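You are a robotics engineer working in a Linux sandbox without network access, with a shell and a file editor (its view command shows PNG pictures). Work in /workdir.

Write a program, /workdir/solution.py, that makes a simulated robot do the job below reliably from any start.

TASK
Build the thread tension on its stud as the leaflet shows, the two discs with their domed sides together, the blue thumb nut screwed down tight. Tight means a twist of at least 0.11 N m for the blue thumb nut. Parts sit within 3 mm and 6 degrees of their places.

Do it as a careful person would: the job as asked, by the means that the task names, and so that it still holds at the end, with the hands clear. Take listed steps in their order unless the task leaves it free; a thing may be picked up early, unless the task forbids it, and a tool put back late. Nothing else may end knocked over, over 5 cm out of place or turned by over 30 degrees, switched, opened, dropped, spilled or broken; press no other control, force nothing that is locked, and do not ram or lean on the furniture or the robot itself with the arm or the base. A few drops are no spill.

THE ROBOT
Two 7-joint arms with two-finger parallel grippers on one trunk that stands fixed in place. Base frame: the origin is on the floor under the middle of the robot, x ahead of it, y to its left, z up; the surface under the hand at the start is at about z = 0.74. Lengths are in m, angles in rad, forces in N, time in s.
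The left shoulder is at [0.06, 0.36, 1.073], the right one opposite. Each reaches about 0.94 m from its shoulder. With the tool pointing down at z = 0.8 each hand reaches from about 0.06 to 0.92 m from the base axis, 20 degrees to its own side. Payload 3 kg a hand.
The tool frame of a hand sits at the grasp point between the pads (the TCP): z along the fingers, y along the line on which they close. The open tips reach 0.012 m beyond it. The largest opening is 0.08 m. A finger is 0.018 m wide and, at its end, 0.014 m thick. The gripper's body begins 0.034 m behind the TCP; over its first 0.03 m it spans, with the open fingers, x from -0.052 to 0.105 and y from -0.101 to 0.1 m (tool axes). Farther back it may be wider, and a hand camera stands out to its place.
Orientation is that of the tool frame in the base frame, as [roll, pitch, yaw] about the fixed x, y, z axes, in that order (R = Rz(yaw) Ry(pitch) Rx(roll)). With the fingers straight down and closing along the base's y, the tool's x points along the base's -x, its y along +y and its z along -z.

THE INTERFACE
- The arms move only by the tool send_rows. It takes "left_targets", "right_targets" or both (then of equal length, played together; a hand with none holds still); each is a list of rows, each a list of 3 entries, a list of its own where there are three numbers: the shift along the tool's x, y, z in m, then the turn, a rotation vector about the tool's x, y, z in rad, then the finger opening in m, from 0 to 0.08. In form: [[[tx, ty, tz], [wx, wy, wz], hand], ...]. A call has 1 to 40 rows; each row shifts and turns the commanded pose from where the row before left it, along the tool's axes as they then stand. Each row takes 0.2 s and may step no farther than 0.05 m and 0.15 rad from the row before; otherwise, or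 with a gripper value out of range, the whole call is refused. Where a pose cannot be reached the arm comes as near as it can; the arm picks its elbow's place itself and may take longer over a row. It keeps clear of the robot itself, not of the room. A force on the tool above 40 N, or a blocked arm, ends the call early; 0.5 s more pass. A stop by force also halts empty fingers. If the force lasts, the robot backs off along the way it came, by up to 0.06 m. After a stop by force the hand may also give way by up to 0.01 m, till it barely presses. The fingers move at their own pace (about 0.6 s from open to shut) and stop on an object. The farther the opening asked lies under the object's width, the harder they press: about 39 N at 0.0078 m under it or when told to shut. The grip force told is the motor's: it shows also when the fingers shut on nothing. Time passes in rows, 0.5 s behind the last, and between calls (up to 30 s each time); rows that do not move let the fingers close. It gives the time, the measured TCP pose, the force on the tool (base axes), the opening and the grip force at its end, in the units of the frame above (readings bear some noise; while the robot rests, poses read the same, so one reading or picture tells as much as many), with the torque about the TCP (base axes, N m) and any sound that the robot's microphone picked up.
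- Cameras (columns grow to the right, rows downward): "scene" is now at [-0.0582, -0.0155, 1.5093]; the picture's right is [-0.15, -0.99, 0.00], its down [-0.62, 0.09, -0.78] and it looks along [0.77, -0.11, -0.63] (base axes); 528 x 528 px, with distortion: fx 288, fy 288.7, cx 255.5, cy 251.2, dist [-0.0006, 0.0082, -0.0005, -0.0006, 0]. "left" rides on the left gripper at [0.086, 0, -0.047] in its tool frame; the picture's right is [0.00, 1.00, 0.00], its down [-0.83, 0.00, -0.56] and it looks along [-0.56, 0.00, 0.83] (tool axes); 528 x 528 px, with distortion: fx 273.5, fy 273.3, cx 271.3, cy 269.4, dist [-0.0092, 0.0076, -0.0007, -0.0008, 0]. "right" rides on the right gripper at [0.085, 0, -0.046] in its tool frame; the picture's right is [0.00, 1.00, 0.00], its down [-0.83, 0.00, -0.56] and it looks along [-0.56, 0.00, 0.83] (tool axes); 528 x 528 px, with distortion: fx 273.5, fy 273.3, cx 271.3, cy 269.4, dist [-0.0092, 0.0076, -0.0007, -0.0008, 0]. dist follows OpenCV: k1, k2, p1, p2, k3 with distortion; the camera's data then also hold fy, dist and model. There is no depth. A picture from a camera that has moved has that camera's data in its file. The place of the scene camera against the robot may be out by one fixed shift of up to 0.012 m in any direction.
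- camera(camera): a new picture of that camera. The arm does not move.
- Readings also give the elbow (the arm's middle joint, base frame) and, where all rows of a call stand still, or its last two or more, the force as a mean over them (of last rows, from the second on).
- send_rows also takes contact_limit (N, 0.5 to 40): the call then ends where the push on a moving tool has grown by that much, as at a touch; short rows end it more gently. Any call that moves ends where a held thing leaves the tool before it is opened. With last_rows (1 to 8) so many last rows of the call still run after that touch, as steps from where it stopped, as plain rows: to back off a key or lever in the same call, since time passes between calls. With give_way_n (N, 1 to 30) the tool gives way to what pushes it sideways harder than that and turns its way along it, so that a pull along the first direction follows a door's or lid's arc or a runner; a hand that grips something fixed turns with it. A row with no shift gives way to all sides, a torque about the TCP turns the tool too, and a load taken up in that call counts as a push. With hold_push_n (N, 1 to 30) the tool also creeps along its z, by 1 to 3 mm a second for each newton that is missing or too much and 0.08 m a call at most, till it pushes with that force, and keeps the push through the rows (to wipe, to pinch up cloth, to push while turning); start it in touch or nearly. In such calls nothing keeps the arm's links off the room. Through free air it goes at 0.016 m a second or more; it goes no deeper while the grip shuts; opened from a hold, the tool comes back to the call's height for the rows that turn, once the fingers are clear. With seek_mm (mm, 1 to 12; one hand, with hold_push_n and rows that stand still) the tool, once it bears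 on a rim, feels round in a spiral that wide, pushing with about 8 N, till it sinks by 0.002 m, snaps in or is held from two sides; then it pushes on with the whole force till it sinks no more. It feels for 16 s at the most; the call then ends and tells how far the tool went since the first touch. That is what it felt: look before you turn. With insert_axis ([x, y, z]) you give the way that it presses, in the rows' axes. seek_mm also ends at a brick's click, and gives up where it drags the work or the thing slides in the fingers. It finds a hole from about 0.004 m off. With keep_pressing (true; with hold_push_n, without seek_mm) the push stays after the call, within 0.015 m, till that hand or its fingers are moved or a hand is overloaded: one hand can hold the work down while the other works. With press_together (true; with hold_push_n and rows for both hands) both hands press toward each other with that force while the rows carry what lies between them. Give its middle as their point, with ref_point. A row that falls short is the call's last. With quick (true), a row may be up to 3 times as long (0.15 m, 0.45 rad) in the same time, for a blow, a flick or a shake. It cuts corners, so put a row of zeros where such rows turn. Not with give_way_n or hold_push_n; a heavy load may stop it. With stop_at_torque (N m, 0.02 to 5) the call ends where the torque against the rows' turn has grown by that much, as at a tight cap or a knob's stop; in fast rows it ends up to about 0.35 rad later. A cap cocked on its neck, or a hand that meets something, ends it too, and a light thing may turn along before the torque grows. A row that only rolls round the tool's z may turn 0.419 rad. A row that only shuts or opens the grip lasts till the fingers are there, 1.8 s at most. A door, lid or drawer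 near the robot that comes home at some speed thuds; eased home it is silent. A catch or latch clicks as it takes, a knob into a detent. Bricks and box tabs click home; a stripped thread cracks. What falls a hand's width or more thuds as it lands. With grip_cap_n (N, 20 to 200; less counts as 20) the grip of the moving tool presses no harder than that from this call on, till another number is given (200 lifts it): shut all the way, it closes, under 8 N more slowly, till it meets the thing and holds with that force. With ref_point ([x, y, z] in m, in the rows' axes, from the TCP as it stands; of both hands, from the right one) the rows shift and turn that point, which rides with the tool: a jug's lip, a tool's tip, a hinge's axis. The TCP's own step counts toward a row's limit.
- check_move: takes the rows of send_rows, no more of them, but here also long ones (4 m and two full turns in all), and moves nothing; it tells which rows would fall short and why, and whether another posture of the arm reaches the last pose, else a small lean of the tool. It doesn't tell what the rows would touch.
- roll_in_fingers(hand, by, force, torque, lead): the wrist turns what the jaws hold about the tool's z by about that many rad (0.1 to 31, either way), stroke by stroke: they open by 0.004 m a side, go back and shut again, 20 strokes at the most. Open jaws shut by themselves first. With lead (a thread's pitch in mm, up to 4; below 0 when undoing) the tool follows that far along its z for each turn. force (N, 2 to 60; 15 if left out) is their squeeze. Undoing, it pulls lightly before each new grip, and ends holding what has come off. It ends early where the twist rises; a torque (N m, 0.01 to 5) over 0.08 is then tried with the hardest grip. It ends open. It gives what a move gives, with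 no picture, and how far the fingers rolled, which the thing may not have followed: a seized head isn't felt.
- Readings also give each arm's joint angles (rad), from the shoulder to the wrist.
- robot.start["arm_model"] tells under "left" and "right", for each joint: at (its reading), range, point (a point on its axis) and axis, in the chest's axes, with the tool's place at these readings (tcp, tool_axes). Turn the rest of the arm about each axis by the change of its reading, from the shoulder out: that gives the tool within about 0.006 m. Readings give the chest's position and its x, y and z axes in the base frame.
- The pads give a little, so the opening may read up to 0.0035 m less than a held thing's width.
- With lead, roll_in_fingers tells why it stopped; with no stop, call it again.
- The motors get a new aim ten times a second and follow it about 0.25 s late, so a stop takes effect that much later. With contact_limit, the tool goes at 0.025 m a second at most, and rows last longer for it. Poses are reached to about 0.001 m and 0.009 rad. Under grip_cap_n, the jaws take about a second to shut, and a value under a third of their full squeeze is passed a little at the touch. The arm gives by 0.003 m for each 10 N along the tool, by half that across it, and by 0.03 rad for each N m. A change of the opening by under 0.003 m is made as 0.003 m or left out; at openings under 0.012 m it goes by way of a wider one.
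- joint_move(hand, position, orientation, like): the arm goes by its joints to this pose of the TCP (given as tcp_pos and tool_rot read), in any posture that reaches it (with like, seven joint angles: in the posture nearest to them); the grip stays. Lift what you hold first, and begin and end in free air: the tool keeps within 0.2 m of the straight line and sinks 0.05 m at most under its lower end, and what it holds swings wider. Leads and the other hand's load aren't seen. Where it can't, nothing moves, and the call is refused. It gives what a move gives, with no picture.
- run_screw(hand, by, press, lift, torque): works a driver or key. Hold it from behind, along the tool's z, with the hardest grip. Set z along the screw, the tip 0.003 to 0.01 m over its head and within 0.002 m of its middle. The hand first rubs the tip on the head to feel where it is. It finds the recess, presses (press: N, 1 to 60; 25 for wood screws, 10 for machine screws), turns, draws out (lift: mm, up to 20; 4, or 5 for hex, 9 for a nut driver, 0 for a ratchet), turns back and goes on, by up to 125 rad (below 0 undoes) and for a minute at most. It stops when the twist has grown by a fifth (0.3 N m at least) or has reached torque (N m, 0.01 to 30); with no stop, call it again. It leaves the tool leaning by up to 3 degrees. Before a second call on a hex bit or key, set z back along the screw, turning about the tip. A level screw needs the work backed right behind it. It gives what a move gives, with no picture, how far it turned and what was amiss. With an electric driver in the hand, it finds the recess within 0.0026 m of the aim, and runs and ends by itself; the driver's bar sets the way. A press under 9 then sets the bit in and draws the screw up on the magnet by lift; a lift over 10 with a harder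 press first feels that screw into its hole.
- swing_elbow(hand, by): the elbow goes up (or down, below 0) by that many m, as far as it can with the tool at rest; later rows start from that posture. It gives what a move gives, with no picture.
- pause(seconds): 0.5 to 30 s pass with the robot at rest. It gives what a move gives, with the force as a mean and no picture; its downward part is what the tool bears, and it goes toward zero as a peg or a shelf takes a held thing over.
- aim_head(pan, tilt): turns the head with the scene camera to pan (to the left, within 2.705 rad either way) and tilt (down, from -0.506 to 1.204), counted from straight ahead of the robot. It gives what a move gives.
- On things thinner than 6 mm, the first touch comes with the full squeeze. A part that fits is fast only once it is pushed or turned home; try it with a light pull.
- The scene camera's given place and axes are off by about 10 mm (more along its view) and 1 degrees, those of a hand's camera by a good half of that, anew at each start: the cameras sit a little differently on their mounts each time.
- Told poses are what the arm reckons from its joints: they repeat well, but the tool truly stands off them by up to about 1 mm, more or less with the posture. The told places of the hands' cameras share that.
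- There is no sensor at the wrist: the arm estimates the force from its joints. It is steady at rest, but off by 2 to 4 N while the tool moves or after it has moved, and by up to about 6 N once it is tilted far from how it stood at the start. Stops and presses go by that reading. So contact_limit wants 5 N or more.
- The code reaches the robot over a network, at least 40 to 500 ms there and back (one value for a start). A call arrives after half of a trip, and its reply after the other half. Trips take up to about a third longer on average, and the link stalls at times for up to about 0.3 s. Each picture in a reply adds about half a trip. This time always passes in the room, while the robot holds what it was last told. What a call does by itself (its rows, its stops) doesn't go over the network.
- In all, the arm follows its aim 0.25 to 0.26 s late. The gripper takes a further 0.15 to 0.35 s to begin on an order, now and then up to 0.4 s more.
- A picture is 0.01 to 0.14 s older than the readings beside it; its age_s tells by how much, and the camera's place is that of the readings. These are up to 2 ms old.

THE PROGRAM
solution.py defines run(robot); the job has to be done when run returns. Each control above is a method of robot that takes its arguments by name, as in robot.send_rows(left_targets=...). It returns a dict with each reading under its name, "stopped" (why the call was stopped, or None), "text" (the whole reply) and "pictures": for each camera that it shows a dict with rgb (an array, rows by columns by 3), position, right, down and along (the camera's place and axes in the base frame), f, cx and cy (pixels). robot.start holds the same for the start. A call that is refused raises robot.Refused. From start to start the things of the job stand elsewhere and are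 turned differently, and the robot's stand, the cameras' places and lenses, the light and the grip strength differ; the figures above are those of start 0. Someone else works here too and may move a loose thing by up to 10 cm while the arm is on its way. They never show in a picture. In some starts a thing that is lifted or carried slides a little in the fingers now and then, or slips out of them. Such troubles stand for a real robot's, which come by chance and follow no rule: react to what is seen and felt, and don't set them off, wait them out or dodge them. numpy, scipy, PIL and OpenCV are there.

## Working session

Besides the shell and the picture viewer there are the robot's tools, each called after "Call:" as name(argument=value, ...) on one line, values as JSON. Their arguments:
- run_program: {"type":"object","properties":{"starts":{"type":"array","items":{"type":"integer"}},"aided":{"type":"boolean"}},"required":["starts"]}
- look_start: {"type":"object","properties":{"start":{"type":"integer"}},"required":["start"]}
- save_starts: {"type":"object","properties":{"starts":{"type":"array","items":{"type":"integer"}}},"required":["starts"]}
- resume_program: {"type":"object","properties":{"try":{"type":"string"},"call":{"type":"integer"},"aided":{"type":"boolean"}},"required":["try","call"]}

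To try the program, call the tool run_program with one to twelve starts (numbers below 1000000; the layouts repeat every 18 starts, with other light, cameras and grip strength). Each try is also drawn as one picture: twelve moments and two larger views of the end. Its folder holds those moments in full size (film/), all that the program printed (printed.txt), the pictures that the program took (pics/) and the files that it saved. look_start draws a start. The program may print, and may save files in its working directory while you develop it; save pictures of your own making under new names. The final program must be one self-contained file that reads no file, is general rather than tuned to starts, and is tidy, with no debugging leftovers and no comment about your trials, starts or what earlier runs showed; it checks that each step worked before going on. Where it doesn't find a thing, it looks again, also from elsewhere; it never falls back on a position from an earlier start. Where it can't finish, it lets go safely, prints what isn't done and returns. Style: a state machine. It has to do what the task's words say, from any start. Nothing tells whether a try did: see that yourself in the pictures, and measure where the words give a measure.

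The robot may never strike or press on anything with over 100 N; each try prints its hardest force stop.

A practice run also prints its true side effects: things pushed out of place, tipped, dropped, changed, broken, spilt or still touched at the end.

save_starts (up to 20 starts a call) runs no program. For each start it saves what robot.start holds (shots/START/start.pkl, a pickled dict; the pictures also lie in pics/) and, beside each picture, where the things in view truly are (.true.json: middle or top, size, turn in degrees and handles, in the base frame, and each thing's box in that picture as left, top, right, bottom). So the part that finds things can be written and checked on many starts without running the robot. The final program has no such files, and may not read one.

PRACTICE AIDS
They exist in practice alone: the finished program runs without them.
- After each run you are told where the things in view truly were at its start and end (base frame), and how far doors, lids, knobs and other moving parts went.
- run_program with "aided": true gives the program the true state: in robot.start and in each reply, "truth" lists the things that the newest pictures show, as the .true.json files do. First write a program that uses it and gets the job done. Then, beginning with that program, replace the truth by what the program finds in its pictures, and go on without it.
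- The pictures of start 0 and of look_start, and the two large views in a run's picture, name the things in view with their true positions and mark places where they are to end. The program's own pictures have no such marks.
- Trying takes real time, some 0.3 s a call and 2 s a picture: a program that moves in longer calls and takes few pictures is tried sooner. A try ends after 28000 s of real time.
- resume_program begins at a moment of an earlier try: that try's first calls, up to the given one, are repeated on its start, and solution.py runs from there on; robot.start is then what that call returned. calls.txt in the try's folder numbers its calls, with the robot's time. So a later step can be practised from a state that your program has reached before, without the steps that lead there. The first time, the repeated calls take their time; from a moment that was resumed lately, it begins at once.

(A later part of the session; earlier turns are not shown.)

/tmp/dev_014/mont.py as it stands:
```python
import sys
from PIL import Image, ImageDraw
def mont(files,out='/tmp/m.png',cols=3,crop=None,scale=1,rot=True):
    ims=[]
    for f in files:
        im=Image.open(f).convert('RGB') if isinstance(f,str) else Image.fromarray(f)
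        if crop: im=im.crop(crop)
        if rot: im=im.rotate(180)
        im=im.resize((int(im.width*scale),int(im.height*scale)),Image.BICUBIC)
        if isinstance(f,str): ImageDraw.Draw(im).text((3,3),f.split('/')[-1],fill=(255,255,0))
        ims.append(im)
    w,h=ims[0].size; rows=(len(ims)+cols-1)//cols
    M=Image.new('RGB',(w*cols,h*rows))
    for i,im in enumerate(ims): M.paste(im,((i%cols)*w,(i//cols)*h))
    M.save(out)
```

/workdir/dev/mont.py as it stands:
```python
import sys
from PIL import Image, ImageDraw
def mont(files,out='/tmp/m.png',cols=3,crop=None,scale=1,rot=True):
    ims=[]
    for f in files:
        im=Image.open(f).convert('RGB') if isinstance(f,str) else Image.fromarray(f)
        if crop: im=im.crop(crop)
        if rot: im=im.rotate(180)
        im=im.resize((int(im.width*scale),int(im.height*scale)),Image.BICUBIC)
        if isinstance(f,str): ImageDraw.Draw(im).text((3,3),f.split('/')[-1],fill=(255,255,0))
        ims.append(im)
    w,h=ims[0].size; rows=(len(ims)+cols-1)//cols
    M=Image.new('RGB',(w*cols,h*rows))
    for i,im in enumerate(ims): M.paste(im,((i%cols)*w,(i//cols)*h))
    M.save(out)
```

View /tmp/discs.png

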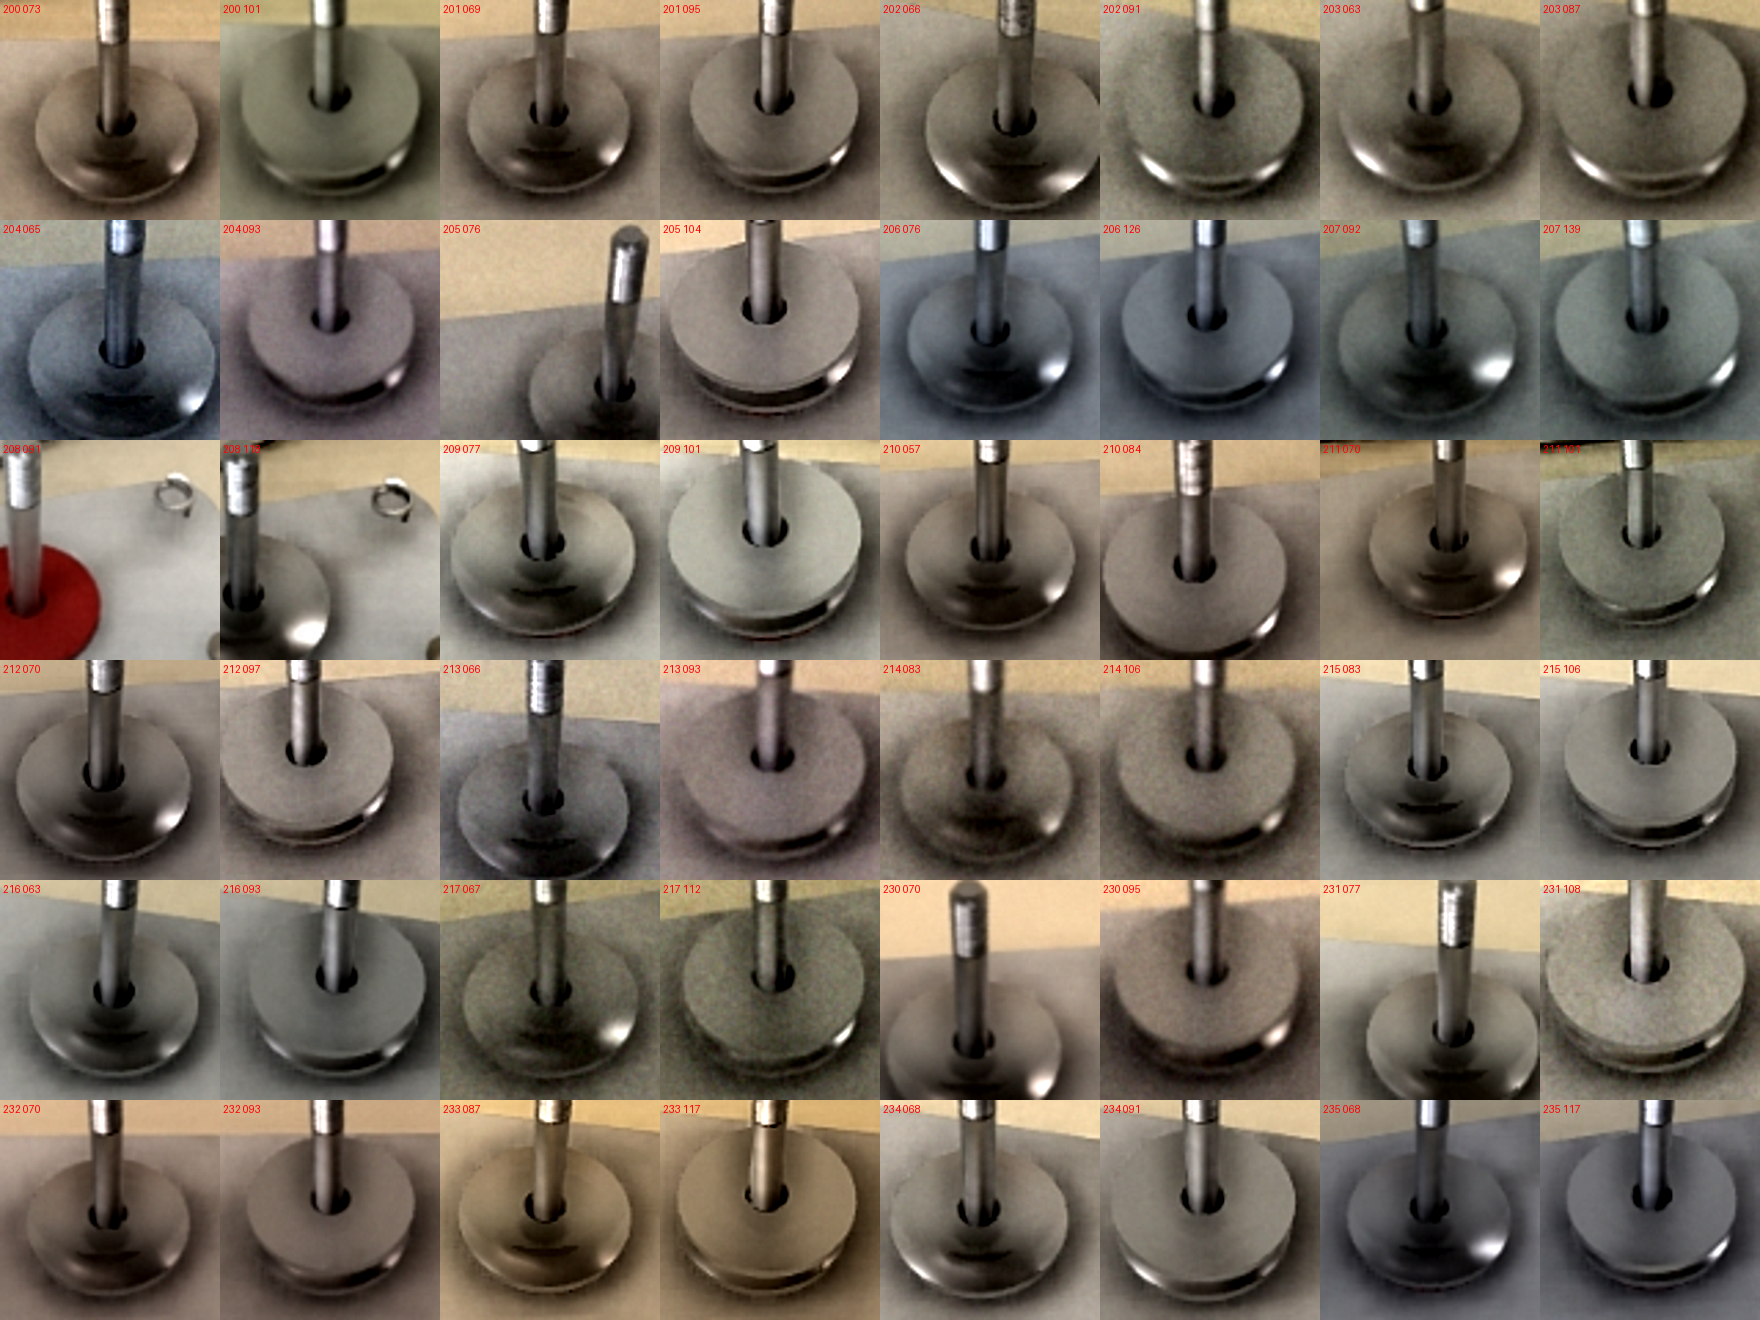

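```bash
cd /workdir/dev; python3 -c "
import glob
from mont import mont
d='../runs/043_start208/pics/'
fs=[f for f in sorted(glob.glob(d+'*.png')) if 11<=int(f.split('/')[-1][:3])<=91]+glob.glob(d+'118*.png')+glob.glob(d+'166*.png')
print(len(fs))
mont(fs,out='/tmp/a208.png',cols=7,crop=(110,110,430,430),scale=0.8)
fs=[]
for s,a,b in ((212,166,180),(214,150,163),(232,141,154),(233,117,130)):
    l=[f for f in sorted(glob.glob(f'../runs/044_start{s}/pics/*.png')) if a<=int(f.split('/')[-1][:3])][:6]
    fs+=l
mont(fs,out='/tmp/a212.png',cols=6,crop=(110,110,430,430),scale=0.9)
"
```

```text
23
```

View /tmp/a208.png

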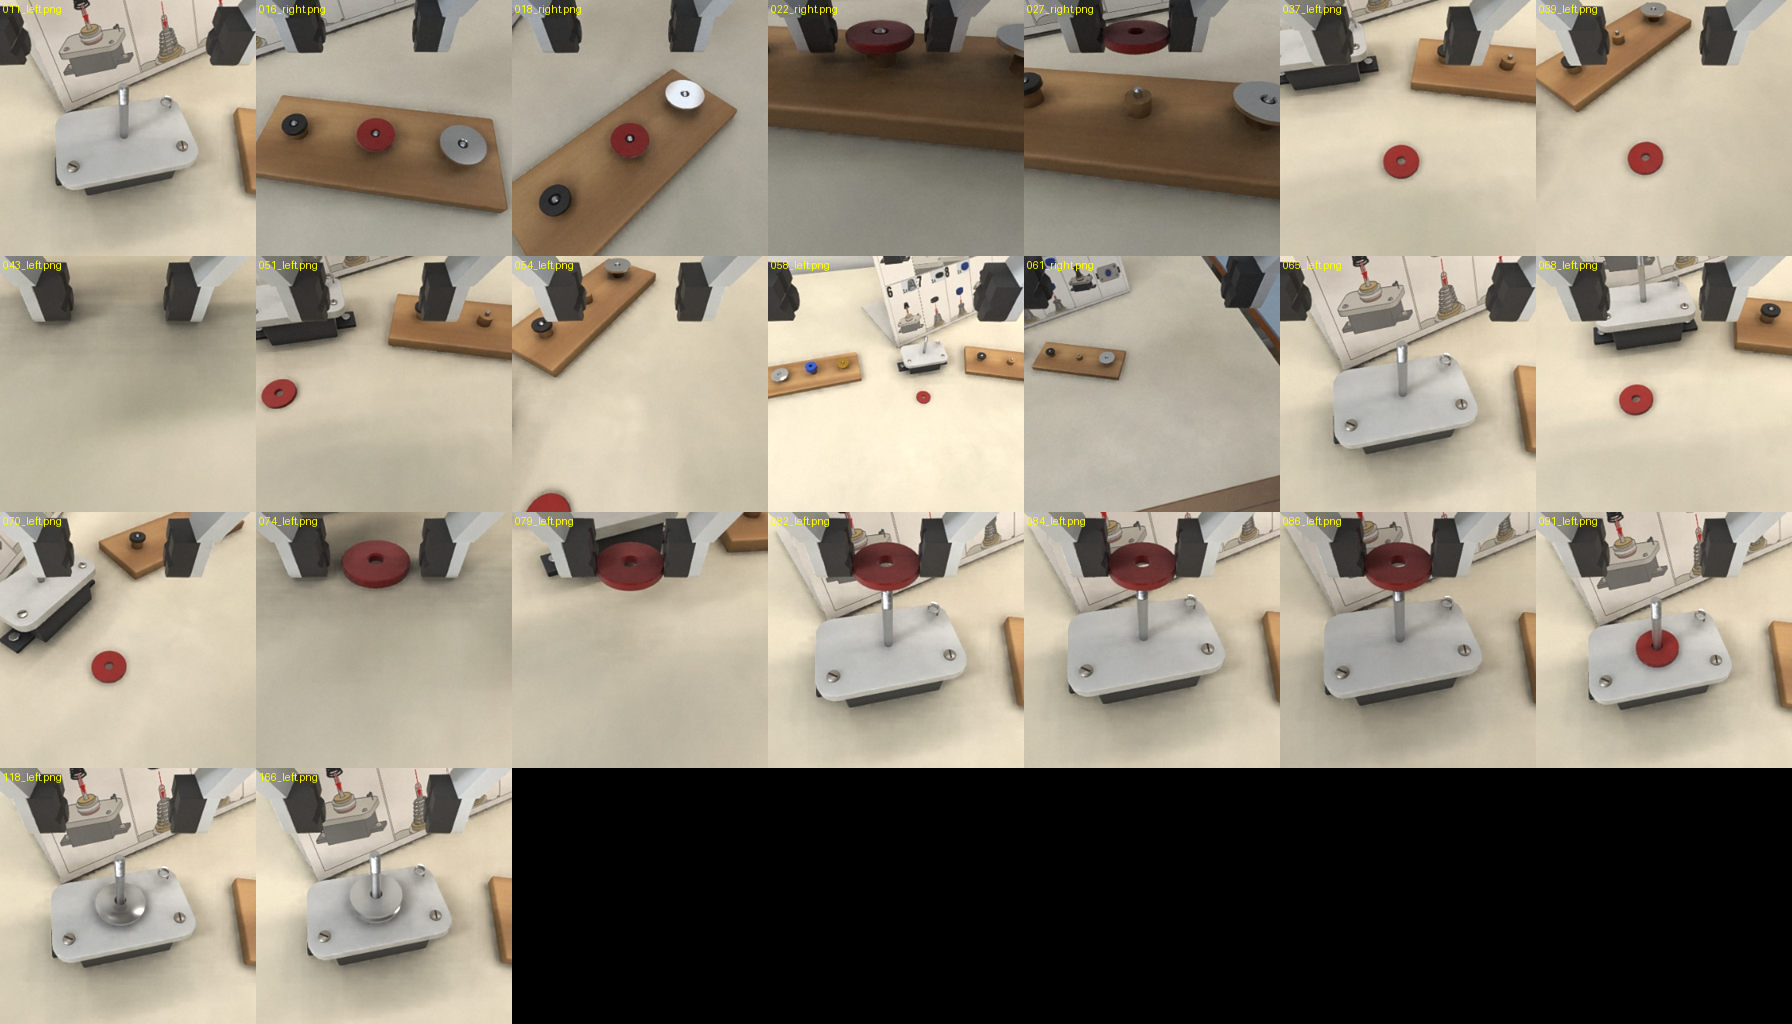

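View /tmp/a212.png

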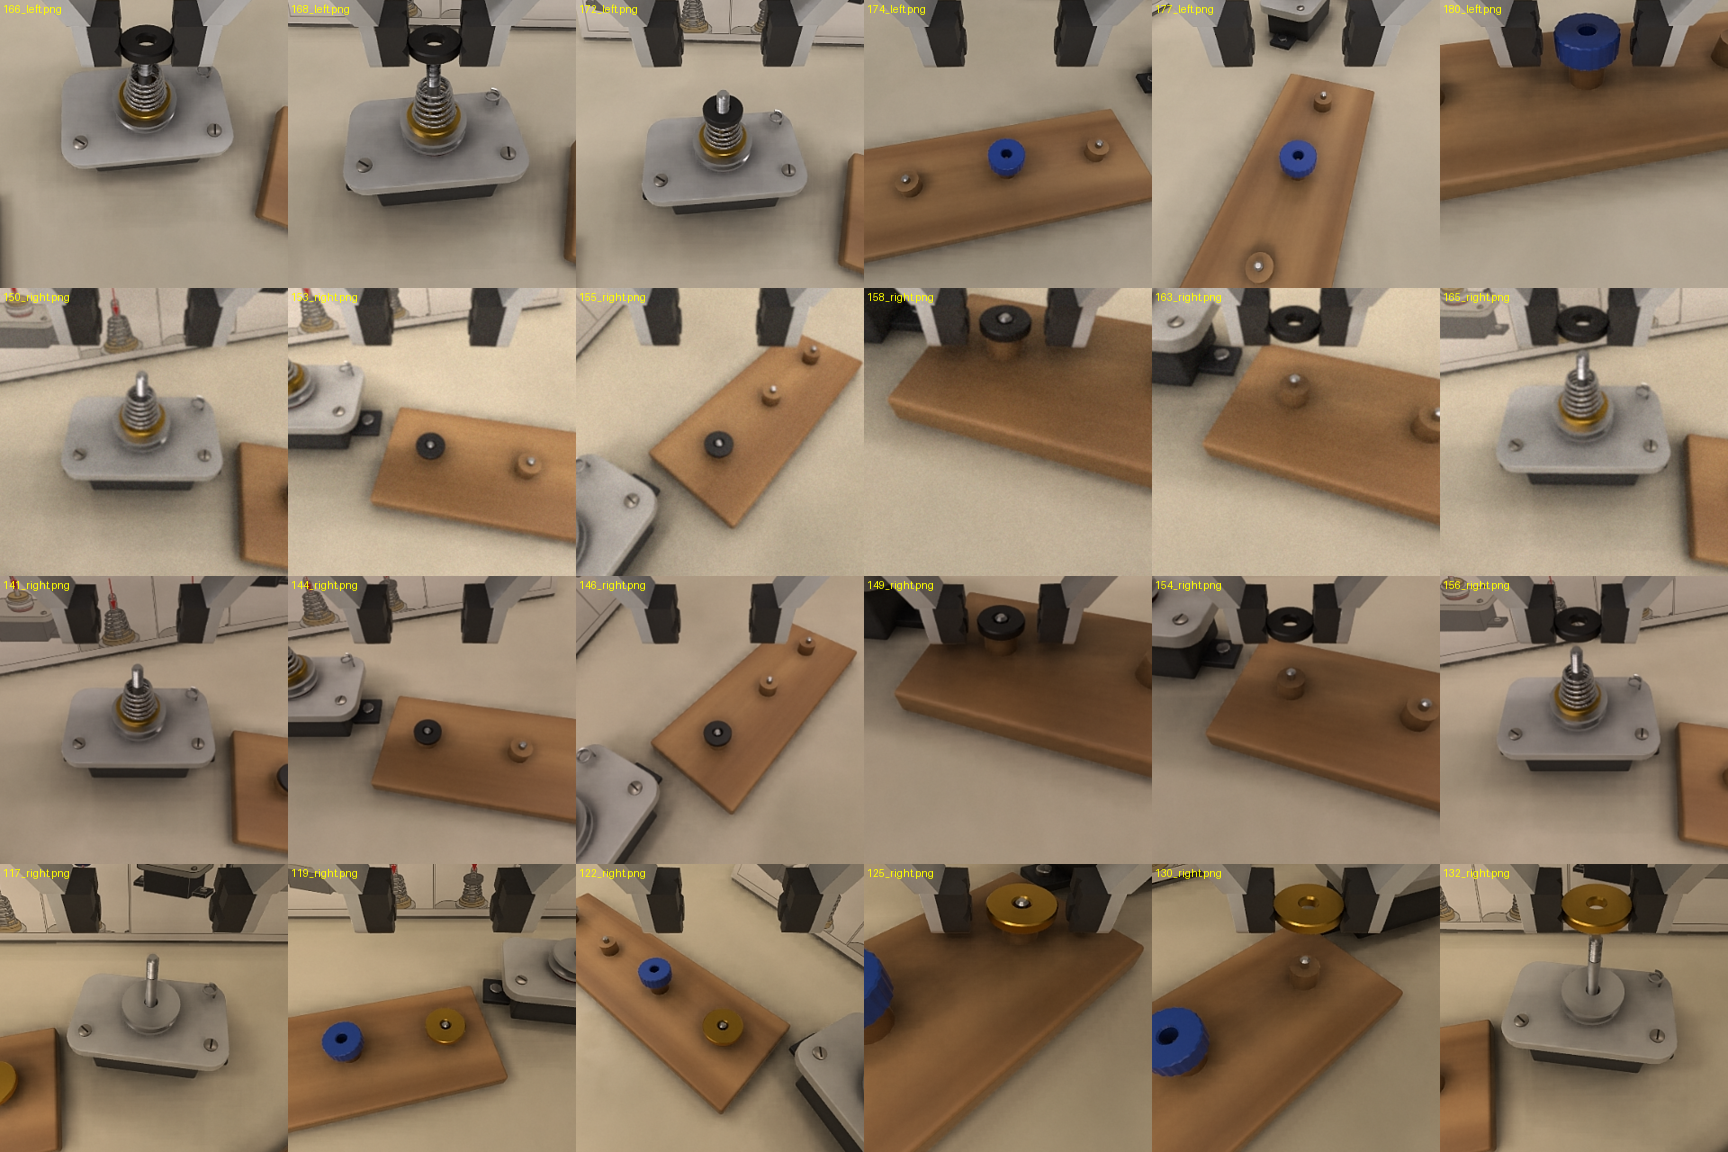

